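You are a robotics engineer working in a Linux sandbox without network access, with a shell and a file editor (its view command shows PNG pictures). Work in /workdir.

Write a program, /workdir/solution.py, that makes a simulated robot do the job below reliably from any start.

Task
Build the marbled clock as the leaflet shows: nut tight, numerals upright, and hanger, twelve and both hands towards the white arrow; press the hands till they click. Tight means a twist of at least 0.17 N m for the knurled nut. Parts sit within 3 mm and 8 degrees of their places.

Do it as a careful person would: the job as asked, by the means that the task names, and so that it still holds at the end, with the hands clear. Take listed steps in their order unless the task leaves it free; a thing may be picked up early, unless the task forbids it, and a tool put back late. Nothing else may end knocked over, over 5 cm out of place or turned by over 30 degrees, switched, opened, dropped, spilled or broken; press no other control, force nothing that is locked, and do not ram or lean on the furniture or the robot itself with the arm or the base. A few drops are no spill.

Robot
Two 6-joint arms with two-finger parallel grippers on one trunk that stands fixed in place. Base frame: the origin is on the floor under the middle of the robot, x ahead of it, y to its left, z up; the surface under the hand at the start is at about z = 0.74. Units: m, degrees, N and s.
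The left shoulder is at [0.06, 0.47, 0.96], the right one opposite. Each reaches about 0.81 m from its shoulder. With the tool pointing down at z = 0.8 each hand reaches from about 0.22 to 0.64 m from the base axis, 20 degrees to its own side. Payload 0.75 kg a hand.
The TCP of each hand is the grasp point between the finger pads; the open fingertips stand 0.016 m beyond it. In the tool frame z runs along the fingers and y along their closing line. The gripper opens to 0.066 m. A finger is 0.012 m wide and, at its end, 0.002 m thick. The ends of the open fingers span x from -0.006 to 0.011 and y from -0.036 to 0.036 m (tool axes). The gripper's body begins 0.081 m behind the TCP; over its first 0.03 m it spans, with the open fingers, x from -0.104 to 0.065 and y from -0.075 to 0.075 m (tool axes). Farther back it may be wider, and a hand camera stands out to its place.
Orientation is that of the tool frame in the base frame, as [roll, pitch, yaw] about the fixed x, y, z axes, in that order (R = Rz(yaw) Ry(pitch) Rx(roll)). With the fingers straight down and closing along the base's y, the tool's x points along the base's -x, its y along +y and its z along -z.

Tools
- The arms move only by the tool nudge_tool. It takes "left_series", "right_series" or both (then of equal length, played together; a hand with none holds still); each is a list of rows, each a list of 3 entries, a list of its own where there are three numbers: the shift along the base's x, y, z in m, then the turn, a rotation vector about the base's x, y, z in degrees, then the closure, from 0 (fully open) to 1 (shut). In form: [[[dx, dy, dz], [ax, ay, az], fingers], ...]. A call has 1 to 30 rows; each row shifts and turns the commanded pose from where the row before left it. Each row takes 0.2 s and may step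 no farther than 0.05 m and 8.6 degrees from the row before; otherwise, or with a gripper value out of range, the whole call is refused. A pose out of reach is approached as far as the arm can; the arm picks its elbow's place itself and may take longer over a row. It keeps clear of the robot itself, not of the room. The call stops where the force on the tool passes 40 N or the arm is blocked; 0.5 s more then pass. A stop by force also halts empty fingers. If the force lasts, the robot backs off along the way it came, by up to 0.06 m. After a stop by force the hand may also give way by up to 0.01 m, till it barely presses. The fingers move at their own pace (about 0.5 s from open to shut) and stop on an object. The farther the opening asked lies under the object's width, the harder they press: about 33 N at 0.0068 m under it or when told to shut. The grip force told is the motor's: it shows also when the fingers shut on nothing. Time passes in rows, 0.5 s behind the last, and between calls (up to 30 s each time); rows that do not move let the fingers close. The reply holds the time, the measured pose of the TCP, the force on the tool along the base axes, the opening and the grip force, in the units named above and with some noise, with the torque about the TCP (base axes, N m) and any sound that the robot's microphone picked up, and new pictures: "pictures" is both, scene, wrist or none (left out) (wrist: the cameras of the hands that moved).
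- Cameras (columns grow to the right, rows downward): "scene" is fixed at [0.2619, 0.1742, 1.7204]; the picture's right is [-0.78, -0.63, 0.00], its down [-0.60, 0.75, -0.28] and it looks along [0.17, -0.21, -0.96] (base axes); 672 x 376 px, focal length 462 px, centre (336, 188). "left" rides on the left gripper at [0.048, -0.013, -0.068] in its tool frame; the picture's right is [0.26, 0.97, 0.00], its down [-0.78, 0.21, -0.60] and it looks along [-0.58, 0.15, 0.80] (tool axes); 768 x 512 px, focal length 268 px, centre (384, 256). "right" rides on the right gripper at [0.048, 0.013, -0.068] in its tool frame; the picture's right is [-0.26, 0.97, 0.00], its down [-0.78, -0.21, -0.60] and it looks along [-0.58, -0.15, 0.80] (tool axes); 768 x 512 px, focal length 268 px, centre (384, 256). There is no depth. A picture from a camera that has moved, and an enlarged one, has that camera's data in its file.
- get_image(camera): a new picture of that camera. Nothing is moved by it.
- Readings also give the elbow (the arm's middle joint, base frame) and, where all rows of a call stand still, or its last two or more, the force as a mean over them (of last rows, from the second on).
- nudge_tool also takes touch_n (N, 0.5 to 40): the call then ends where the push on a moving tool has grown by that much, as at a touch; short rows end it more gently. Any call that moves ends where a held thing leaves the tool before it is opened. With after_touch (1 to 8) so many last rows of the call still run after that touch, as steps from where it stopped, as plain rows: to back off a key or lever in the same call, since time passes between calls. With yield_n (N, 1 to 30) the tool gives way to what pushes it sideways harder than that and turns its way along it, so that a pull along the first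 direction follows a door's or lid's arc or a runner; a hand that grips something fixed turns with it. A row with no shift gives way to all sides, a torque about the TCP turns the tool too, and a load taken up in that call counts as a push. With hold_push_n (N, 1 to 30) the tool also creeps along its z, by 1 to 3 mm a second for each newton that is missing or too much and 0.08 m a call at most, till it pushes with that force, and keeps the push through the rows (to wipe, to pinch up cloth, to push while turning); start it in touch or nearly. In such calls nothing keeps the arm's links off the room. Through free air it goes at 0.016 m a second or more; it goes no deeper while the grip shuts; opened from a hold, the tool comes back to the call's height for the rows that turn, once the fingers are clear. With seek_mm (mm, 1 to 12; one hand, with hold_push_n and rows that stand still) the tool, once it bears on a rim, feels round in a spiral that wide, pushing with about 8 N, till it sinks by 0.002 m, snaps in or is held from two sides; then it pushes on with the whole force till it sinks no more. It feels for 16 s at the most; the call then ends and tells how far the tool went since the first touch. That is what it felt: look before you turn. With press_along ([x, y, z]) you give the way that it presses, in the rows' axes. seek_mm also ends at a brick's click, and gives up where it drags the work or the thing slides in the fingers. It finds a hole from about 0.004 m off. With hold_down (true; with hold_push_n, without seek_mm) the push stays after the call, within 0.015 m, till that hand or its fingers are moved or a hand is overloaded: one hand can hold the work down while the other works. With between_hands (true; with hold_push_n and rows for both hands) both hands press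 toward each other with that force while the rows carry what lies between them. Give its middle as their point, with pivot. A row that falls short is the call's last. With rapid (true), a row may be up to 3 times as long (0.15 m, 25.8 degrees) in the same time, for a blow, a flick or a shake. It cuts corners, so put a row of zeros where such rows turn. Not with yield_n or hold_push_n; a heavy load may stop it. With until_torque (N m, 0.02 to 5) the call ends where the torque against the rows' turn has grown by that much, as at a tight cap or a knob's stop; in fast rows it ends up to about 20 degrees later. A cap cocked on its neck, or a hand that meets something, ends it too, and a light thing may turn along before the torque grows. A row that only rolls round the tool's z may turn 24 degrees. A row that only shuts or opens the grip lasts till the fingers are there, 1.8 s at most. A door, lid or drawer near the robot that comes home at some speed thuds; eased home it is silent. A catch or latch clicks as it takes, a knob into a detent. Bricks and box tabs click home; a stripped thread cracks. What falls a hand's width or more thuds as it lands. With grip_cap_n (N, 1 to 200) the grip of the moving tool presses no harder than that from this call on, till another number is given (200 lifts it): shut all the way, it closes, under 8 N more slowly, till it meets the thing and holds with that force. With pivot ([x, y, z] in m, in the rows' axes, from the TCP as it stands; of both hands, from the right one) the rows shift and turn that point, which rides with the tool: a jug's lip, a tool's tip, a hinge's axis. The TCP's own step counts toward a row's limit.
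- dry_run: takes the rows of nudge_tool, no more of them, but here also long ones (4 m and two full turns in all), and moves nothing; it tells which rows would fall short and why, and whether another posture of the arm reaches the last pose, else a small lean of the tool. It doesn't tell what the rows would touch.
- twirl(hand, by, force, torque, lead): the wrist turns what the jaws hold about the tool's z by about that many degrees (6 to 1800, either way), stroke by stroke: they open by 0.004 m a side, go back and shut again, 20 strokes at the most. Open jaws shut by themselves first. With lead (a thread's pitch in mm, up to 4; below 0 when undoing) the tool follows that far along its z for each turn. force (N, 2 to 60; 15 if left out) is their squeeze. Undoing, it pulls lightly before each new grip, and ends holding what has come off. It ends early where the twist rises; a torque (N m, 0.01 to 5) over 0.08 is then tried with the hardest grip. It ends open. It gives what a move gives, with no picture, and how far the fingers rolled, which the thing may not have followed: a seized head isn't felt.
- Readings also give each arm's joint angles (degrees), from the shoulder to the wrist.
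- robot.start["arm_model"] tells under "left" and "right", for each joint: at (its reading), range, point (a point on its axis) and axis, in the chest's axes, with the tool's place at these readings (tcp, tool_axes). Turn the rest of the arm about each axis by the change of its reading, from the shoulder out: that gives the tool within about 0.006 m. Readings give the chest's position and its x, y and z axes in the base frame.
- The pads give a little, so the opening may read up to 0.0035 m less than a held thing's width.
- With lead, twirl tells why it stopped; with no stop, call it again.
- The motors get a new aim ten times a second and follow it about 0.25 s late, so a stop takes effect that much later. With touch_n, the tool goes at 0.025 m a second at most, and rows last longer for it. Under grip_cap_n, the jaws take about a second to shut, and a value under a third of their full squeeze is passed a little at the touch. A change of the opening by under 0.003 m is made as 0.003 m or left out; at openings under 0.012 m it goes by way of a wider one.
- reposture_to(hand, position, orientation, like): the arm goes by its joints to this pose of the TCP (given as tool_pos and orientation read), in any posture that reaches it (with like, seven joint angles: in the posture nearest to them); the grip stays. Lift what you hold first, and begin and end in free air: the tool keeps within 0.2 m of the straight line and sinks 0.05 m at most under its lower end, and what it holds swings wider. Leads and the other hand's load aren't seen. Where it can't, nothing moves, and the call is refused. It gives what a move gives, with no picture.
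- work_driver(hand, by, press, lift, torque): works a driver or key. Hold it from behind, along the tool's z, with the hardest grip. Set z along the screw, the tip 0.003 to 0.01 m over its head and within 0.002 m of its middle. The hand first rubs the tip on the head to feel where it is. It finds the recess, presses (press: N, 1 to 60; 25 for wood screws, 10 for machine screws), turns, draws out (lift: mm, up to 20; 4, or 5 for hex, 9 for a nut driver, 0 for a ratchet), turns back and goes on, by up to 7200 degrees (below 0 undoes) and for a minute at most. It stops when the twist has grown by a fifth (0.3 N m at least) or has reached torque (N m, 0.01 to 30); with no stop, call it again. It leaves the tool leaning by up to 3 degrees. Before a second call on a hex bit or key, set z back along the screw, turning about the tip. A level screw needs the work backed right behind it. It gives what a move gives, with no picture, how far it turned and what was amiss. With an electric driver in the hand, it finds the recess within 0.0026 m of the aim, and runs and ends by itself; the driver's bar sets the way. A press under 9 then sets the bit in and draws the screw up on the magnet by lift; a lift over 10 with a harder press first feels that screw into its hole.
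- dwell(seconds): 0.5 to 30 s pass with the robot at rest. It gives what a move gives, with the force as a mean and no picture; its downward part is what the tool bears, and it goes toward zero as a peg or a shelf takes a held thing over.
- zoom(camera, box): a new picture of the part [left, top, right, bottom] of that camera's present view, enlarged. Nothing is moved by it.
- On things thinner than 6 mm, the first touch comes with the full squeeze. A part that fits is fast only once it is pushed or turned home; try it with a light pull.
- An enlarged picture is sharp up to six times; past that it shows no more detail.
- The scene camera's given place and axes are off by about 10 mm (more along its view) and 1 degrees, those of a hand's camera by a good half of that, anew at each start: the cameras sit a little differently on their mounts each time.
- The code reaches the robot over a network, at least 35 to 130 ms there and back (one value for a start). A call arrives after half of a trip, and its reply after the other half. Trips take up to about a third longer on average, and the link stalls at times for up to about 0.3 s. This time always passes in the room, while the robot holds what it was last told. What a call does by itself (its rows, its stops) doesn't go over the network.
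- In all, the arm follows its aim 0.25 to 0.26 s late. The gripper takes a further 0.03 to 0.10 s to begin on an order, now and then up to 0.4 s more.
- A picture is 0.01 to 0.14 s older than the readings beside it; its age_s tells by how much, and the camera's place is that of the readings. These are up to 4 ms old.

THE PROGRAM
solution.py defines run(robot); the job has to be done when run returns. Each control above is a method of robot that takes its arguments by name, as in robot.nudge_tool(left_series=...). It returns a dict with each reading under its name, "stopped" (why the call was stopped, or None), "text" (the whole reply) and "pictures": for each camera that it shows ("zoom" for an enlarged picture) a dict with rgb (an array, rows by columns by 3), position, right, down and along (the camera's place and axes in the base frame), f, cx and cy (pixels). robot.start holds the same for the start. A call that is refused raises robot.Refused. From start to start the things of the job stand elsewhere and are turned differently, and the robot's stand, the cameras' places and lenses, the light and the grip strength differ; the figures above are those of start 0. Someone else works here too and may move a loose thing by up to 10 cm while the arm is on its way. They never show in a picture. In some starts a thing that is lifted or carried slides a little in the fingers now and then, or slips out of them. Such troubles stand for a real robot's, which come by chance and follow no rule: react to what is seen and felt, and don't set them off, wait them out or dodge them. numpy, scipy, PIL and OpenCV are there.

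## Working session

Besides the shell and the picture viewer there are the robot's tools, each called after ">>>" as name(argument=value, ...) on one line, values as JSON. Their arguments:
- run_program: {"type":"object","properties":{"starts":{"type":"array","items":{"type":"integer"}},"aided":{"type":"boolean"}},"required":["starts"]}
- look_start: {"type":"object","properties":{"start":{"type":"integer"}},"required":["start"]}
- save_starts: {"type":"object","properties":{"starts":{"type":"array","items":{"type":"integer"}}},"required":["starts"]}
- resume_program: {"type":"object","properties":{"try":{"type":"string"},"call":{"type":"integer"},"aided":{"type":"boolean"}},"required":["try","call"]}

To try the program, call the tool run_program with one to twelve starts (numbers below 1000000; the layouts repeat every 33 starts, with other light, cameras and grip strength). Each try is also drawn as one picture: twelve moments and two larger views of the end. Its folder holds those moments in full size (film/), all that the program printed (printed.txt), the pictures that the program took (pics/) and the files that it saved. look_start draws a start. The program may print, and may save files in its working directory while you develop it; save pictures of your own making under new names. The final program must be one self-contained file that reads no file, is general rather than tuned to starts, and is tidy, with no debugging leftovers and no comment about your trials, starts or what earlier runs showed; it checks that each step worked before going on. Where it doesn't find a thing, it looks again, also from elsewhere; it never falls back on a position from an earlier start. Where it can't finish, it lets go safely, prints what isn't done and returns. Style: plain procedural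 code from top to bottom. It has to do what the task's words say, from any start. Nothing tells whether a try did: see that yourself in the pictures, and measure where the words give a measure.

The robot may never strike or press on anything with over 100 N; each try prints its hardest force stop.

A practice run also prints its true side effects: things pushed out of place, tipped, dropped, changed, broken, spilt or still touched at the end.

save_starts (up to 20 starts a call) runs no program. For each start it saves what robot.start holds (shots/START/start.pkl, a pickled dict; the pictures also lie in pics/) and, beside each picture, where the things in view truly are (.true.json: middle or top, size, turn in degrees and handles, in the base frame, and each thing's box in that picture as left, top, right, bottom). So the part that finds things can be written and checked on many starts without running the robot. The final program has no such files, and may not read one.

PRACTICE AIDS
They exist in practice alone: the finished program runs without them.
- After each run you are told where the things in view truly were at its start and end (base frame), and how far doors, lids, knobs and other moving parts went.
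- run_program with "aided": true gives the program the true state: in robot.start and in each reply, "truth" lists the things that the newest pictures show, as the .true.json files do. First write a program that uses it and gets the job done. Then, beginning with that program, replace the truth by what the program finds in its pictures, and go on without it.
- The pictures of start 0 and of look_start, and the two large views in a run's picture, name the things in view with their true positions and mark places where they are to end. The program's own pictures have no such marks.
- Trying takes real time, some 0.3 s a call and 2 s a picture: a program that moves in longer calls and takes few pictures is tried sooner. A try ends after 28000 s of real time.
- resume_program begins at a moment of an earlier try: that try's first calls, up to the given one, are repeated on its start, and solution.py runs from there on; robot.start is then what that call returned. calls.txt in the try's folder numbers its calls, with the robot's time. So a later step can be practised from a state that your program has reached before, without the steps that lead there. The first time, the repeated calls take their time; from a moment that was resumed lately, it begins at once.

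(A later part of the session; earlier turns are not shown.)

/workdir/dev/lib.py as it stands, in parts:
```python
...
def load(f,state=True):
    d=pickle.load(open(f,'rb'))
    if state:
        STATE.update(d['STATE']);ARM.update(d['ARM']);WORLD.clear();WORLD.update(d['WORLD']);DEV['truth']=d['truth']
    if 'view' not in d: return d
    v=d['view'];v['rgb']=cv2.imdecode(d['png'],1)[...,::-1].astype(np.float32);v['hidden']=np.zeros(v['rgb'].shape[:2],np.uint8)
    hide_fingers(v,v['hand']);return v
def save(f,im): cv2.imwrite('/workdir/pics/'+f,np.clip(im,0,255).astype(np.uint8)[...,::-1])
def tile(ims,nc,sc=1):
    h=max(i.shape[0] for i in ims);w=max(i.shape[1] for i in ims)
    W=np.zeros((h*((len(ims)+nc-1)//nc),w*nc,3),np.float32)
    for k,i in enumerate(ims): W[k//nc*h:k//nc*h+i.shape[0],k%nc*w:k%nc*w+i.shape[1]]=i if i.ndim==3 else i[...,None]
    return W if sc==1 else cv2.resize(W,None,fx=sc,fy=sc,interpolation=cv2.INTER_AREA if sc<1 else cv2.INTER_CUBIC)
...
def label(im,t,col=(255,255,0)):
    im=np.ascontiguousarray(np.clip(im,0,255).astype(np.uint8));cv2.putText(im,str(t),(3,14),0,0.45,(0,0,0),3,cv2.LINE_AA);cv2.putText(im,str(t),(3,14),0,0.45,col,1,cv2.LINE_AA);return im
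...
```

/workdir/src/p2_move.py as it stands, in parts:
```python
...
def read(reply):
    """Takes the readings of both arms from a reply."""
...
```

View /workdir/pics/a.png

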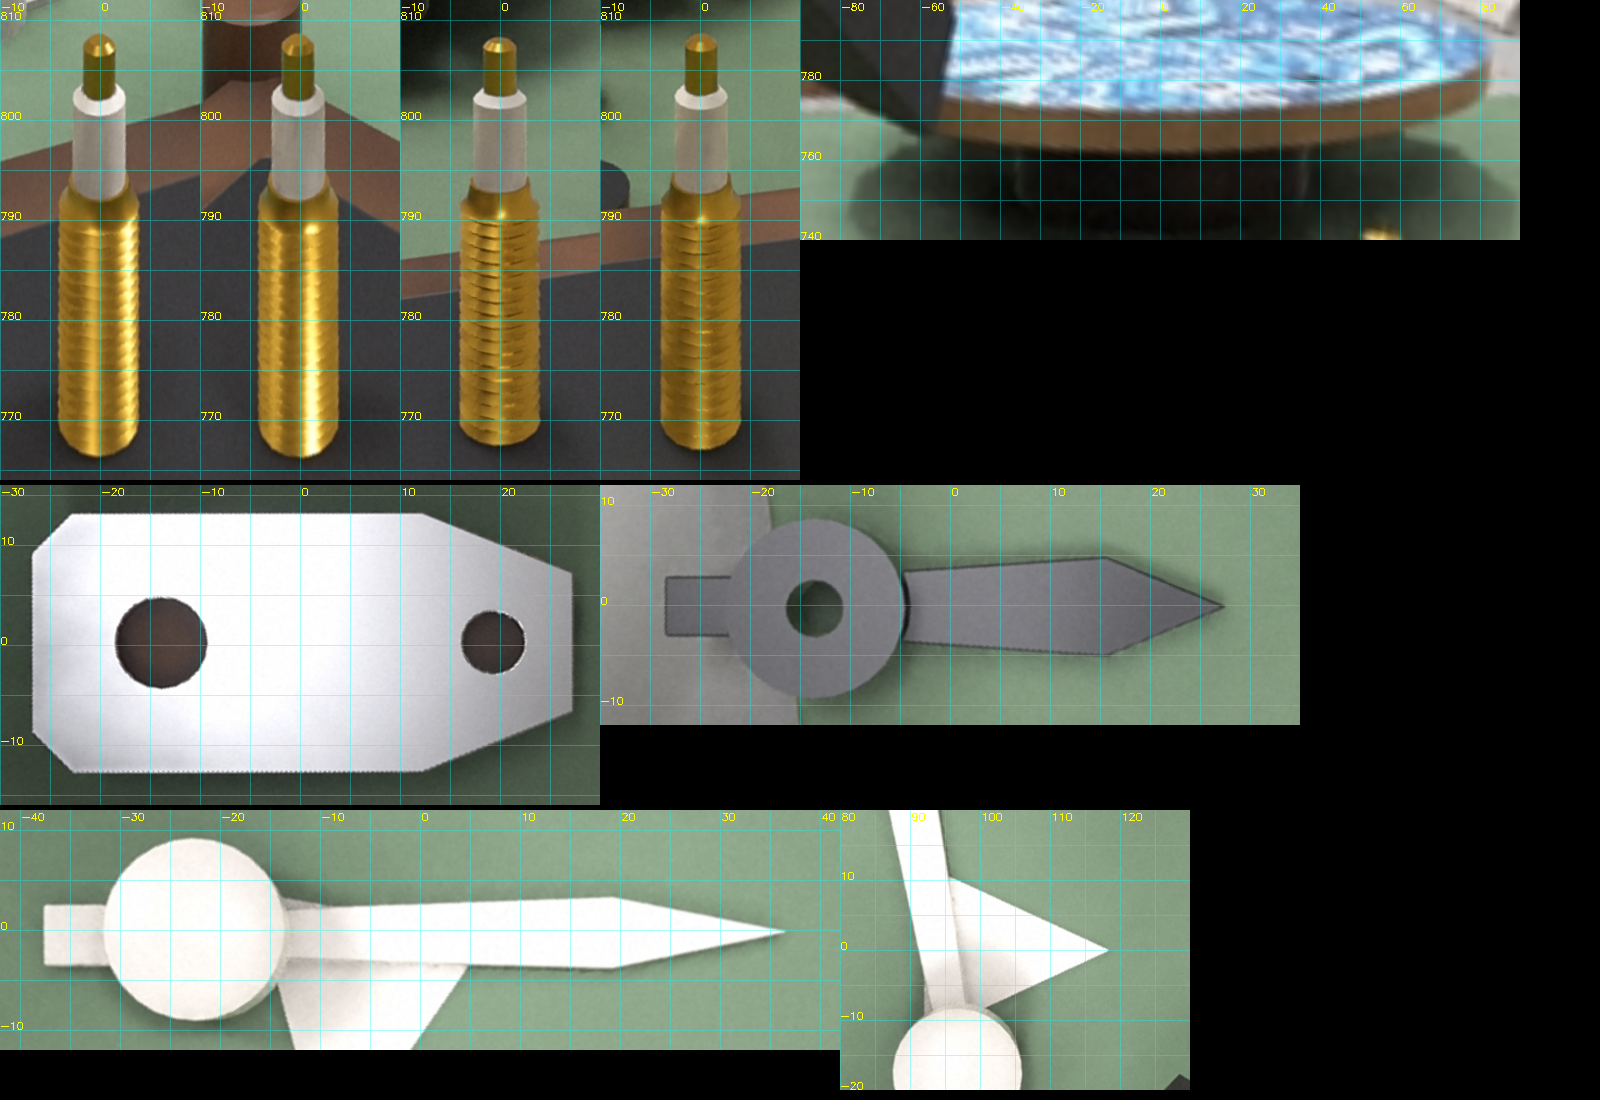

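```bash
cd /workdir && cat > /tmp/a.py <<'E'
exec(open('/workdir/dev/lib.py').read())
L=[(20,i) for i in (6,8,10,12,14,16,18,20,22,24,26,28)]+[(7,i) for i in (6,8,10,12)]+[(0,i) for i in (46,50,54,58)]
def crop(v):
    return cv2.resize(v['rgb'][56:456,84:684],None,fx=.55,fy=.55,interpolation=cv2.INTER_AREA)
save('a.png',tile([label(crop(load(f'runs/012_start{s}/v{i:03d}.pkl')),(s,i)) for s,i in L],5))
E
python3 /tmp/a.py
```

```text
(no output)
```

View /workdir/pics/a.png

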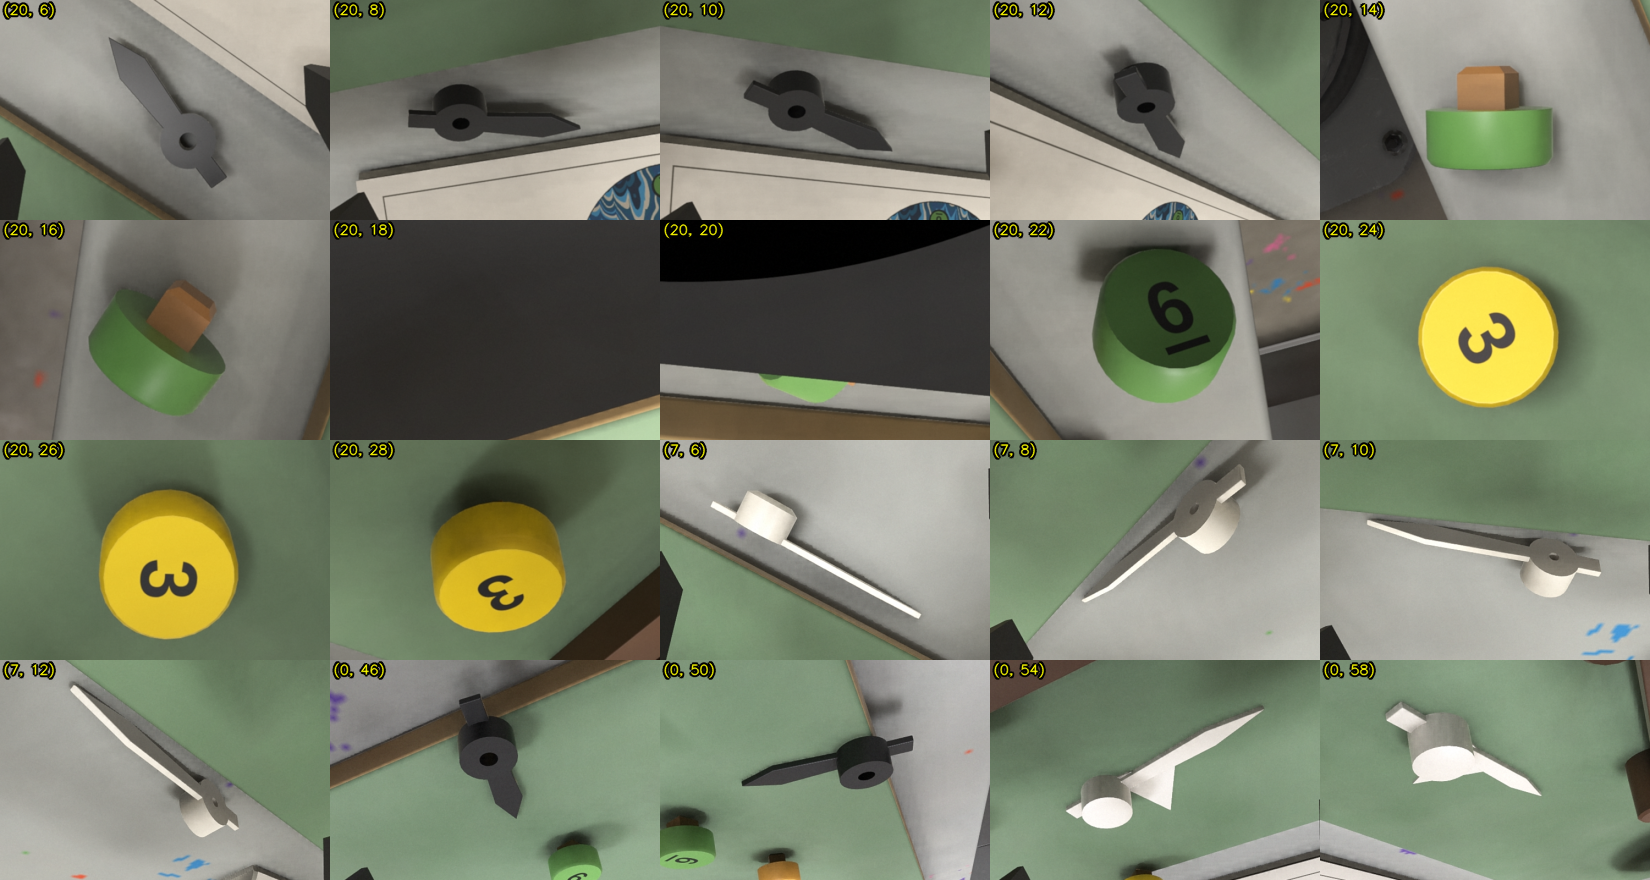

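```bash
cd /workdir && ls && cat src/p1_geom.py
```

```text
build.sh
dev
exp
pics
runs
shots
solution.py
src
start0
tab.py
tab2.py
"""Builds the marbled clock with two arms.

Lengths are in mm and angles in degrees. Poses are 4 x 4 matrices in the board's frame: the origin
lies under the shaft, x points the way of the white arrow, and z is the height over the floor.
"""
import itertools

import cv2
import numpy as np
from scipy import ndimage
from scipy.spatial.transform import Rotation
import pickle, time  #DEV


# ---------------------------------------------------------------- geometry

def frame(rotation=None, position=(0, 0, 0)):
    T = np.eye(4)
    if rotation is not None:
        T[:3, :3] = rotation
    T[:3, 3] = position
    return T


def shift(x, y, z):
    return frame(None, (x, y, z))


def turn(axis, angle):
    """The pose turned by an angle about axis 0 (x), 1 (y) or 2 (z)."""
    c, s = np.cos(np.radians(angle)), np.sin(np.radians(angle))
    i, j = (axis + 1) % 3, (axis + 2) % 3
    T = np.eye(4)
    T[i, i], T[i, j], T[j, i], T[j, j] = c, -s, s, c
    return T


def twist(v):
    """The pose given by a shift v[:3] and a rotation vector v[3:]."""
    return frame(cv2.Rodrigues(np.radians(v[3:6], dtype=float))[0], v[:3])


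def untwist(T):
    return np.r_[T[:3, 3], Rotation.from_matrix(T[:3, :3]).as_rotvec(degrees=True)]


def inverse(T):
    return frame(T[:3, :3].T, -T[:3, :3].T @ T[:3, 3])


def apply(T, points):
    return np.asarray(points) @ T[:3, :3].T + T[:3, 3]


def raised(T, height):
    return shift(0, 0, height) @ T


def wrap(angle):
    return (angle + 180) % 360 - 180


def bearing(v):
    return np.degrees(np.arctan2(v[1], v[0]))


def slope(v):
    """The angle between a direction and straight up."""
    return np.degrees(np.arctan2(np.hypot(v[0], v[1]), v[2]))


def norm(v):
    return np.linalg.norm(v, axis=-1)


def ring(radius, z, count=24, x=0.0, y=0.0):
    a = np.arange(count) * 2 * np.pi / count
    return np.c_[x + radius * np.cos(a), y + radius * np.sin(a), np.full(count, float(z))]


def rectangle(x0, x1, y0, y1, z):
    return np.array([[x0, y0, z], [x1, y0, z], [x1, y1, z], [x0, y1, z]], float)


# ---------------------------------------------------------------- the arms

SIDE = {'right': 1.0, 'left': -1.0}
OTHER = {'right': 'left', 'left': 'right'}
SHOULDER = {'right': np.array([60.0, -470.0, 960.0]), 'left': np.array([60.0, 470.0, 960.0])}
UPPER_ARM, FOREARM, HAND, KNEE = 305.85, 300.0, 199.7, 11.227
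JOINT_LOW = np.array([-170, -100, 22, -165, 12, -169])
JOINT_HIGH = np.array([170, 67, 160, 165, 121, 169])
WIDEST = 66.0

STATE = {}   # the robot and the board's place
ARM = {}     # per arm: readings, command, calibration
WORLD = {}   # per part: its pose as last seen


def forward(hand, q):
    """The tool's pose in the base frame as the motors read it."""
    s = SIDE[hand]
    waist = turn(2, s * q[0])
    fore = waist @ turn(1, q[1] + q[2] - 90)
    T = fore @ turn(0, s * q[3]) @ turn(1, q[4]) @ turn(0, s * q[5]) @ turn(1, 90)
    upper = (waist @ turn(1, q[1] + KNEE))[:3, 2]
    T[:3, 3] = SHOULDER[hand] + UPPER_ARM * upper + FOREARM * fore[:3, 0] + HAND * T[:3, 2]
    return T


def backward(hand, T):
    """The joint angles for a tool pose in the base frame; out of reach, the arm is stretched."""
    s = SIDE[hand]
    wrist = T[:3, 3] - HAND * T[:3, 2] - SHOULDER[hand]
    d = min(norm(wrist), UPPER_ARM + FOREARM - 0.01)
    bend = np.degrees(np.arccos((d * d - UPPER_ARM ** 2 - FOREARM ** 2) / (2 * UPPER_ARM * FOREARM)))
    rise = np.degrees(np.arccos(min(1, (d * d + UPPER_ARM ** 2 - FOREARM ** 2) / (2 * UPPER_ARM * d))))
    q1, q2 = slope(wrist) - rise - KNEE, bend + KNEE
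    M = (turn(2, bearing(wrist)) @ turn(1, q1 + q2 - 90)).T[:3, :3] @ (T @ turn(1, -90))[:3, :3]
    return np.array([s * bearing(wrist), q1, q2, s * bearing([-M[2, 0], M[1, 0]]),
                     np.degrees(np.arccos(np.clip(M[0, 0], -1, 1))), s * bearing([M[0, 2], M[0, 1]])])


def arm_errors(hand, x):
    """Splits an arm's calibration into the stand's pose, the joints' offsets and the tool's offset."""
    stand = frame(None, SHOULDER[hand]) @ twist(x[:6]) @ frame(None, -SHOULDER[hand])
    return STATE['board_from_base'] @ stand, x[6:12], twist(x[12:18] + x[18:24])


def tool_at(hand, q, x=None):
    """Where the tool truly is, in the board's frame, when the motors read q."""
    stand, offsets, tool = arm_errors(hand, ARM[hand]['x'] if x is None else x)
    return stand @ forward(hand, q + offsets) @ tool


def joints_for(hand, T):
    """What the motors read when the tool truly is at T."""
    stand, offsets, tool = ARM[hand]['errors']
    return backward(hand, inverse(stand) @ T @ inverse(tool)) - offsets


def tool(hand):
    return tool_at(hand, ARM[hand]['q'])


def joint_margin(hand, T):
    """How many degrees the joints stay inside their ranges at T; negative if T is out of reach."""
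    q = joints_for(hand, T)
    return min((q - JOINT_LOW).min(), (JOINT_HIGH - q).min(), q[2] + ARM[hand]['x'][8] - JOINT_LOW[2])


TIP = np.array([3.5, 0.0, 16.0])   # the middle of the fingertips' edge in the tool's frame


def pinch(point, heading, lean, roll=0.0):
    """The tool's pose with its fingertips at a point.

    The camera's side faces the heading, and the fingers lean that way; at a lean of 30 degrees the
    camera is straight over the fingertips. Roll tips the closing line out of the level.
    """
    return (frame(None, point) @ turn(2, heading) @ turn(0, roll) @ turn(1, -lean) @ turn(0, 180)
            @ frame(None, -TIP))


def fingertips(T):
    return apply(T, TIP)


def finger_hull(opening, side, length=22.0):
    """The corners of the end of one finger in the tool's frame."""
    return np.array([[x, side * (opening / 2 + y), 16 - d] for d in (0, length)
                     for x in (-1.5 - 0.344 * d, 8.43 + 0.196 * d)
                     for y in (-0.07 + 0.091 * d, 1.59 + 0.449 * d)])
```

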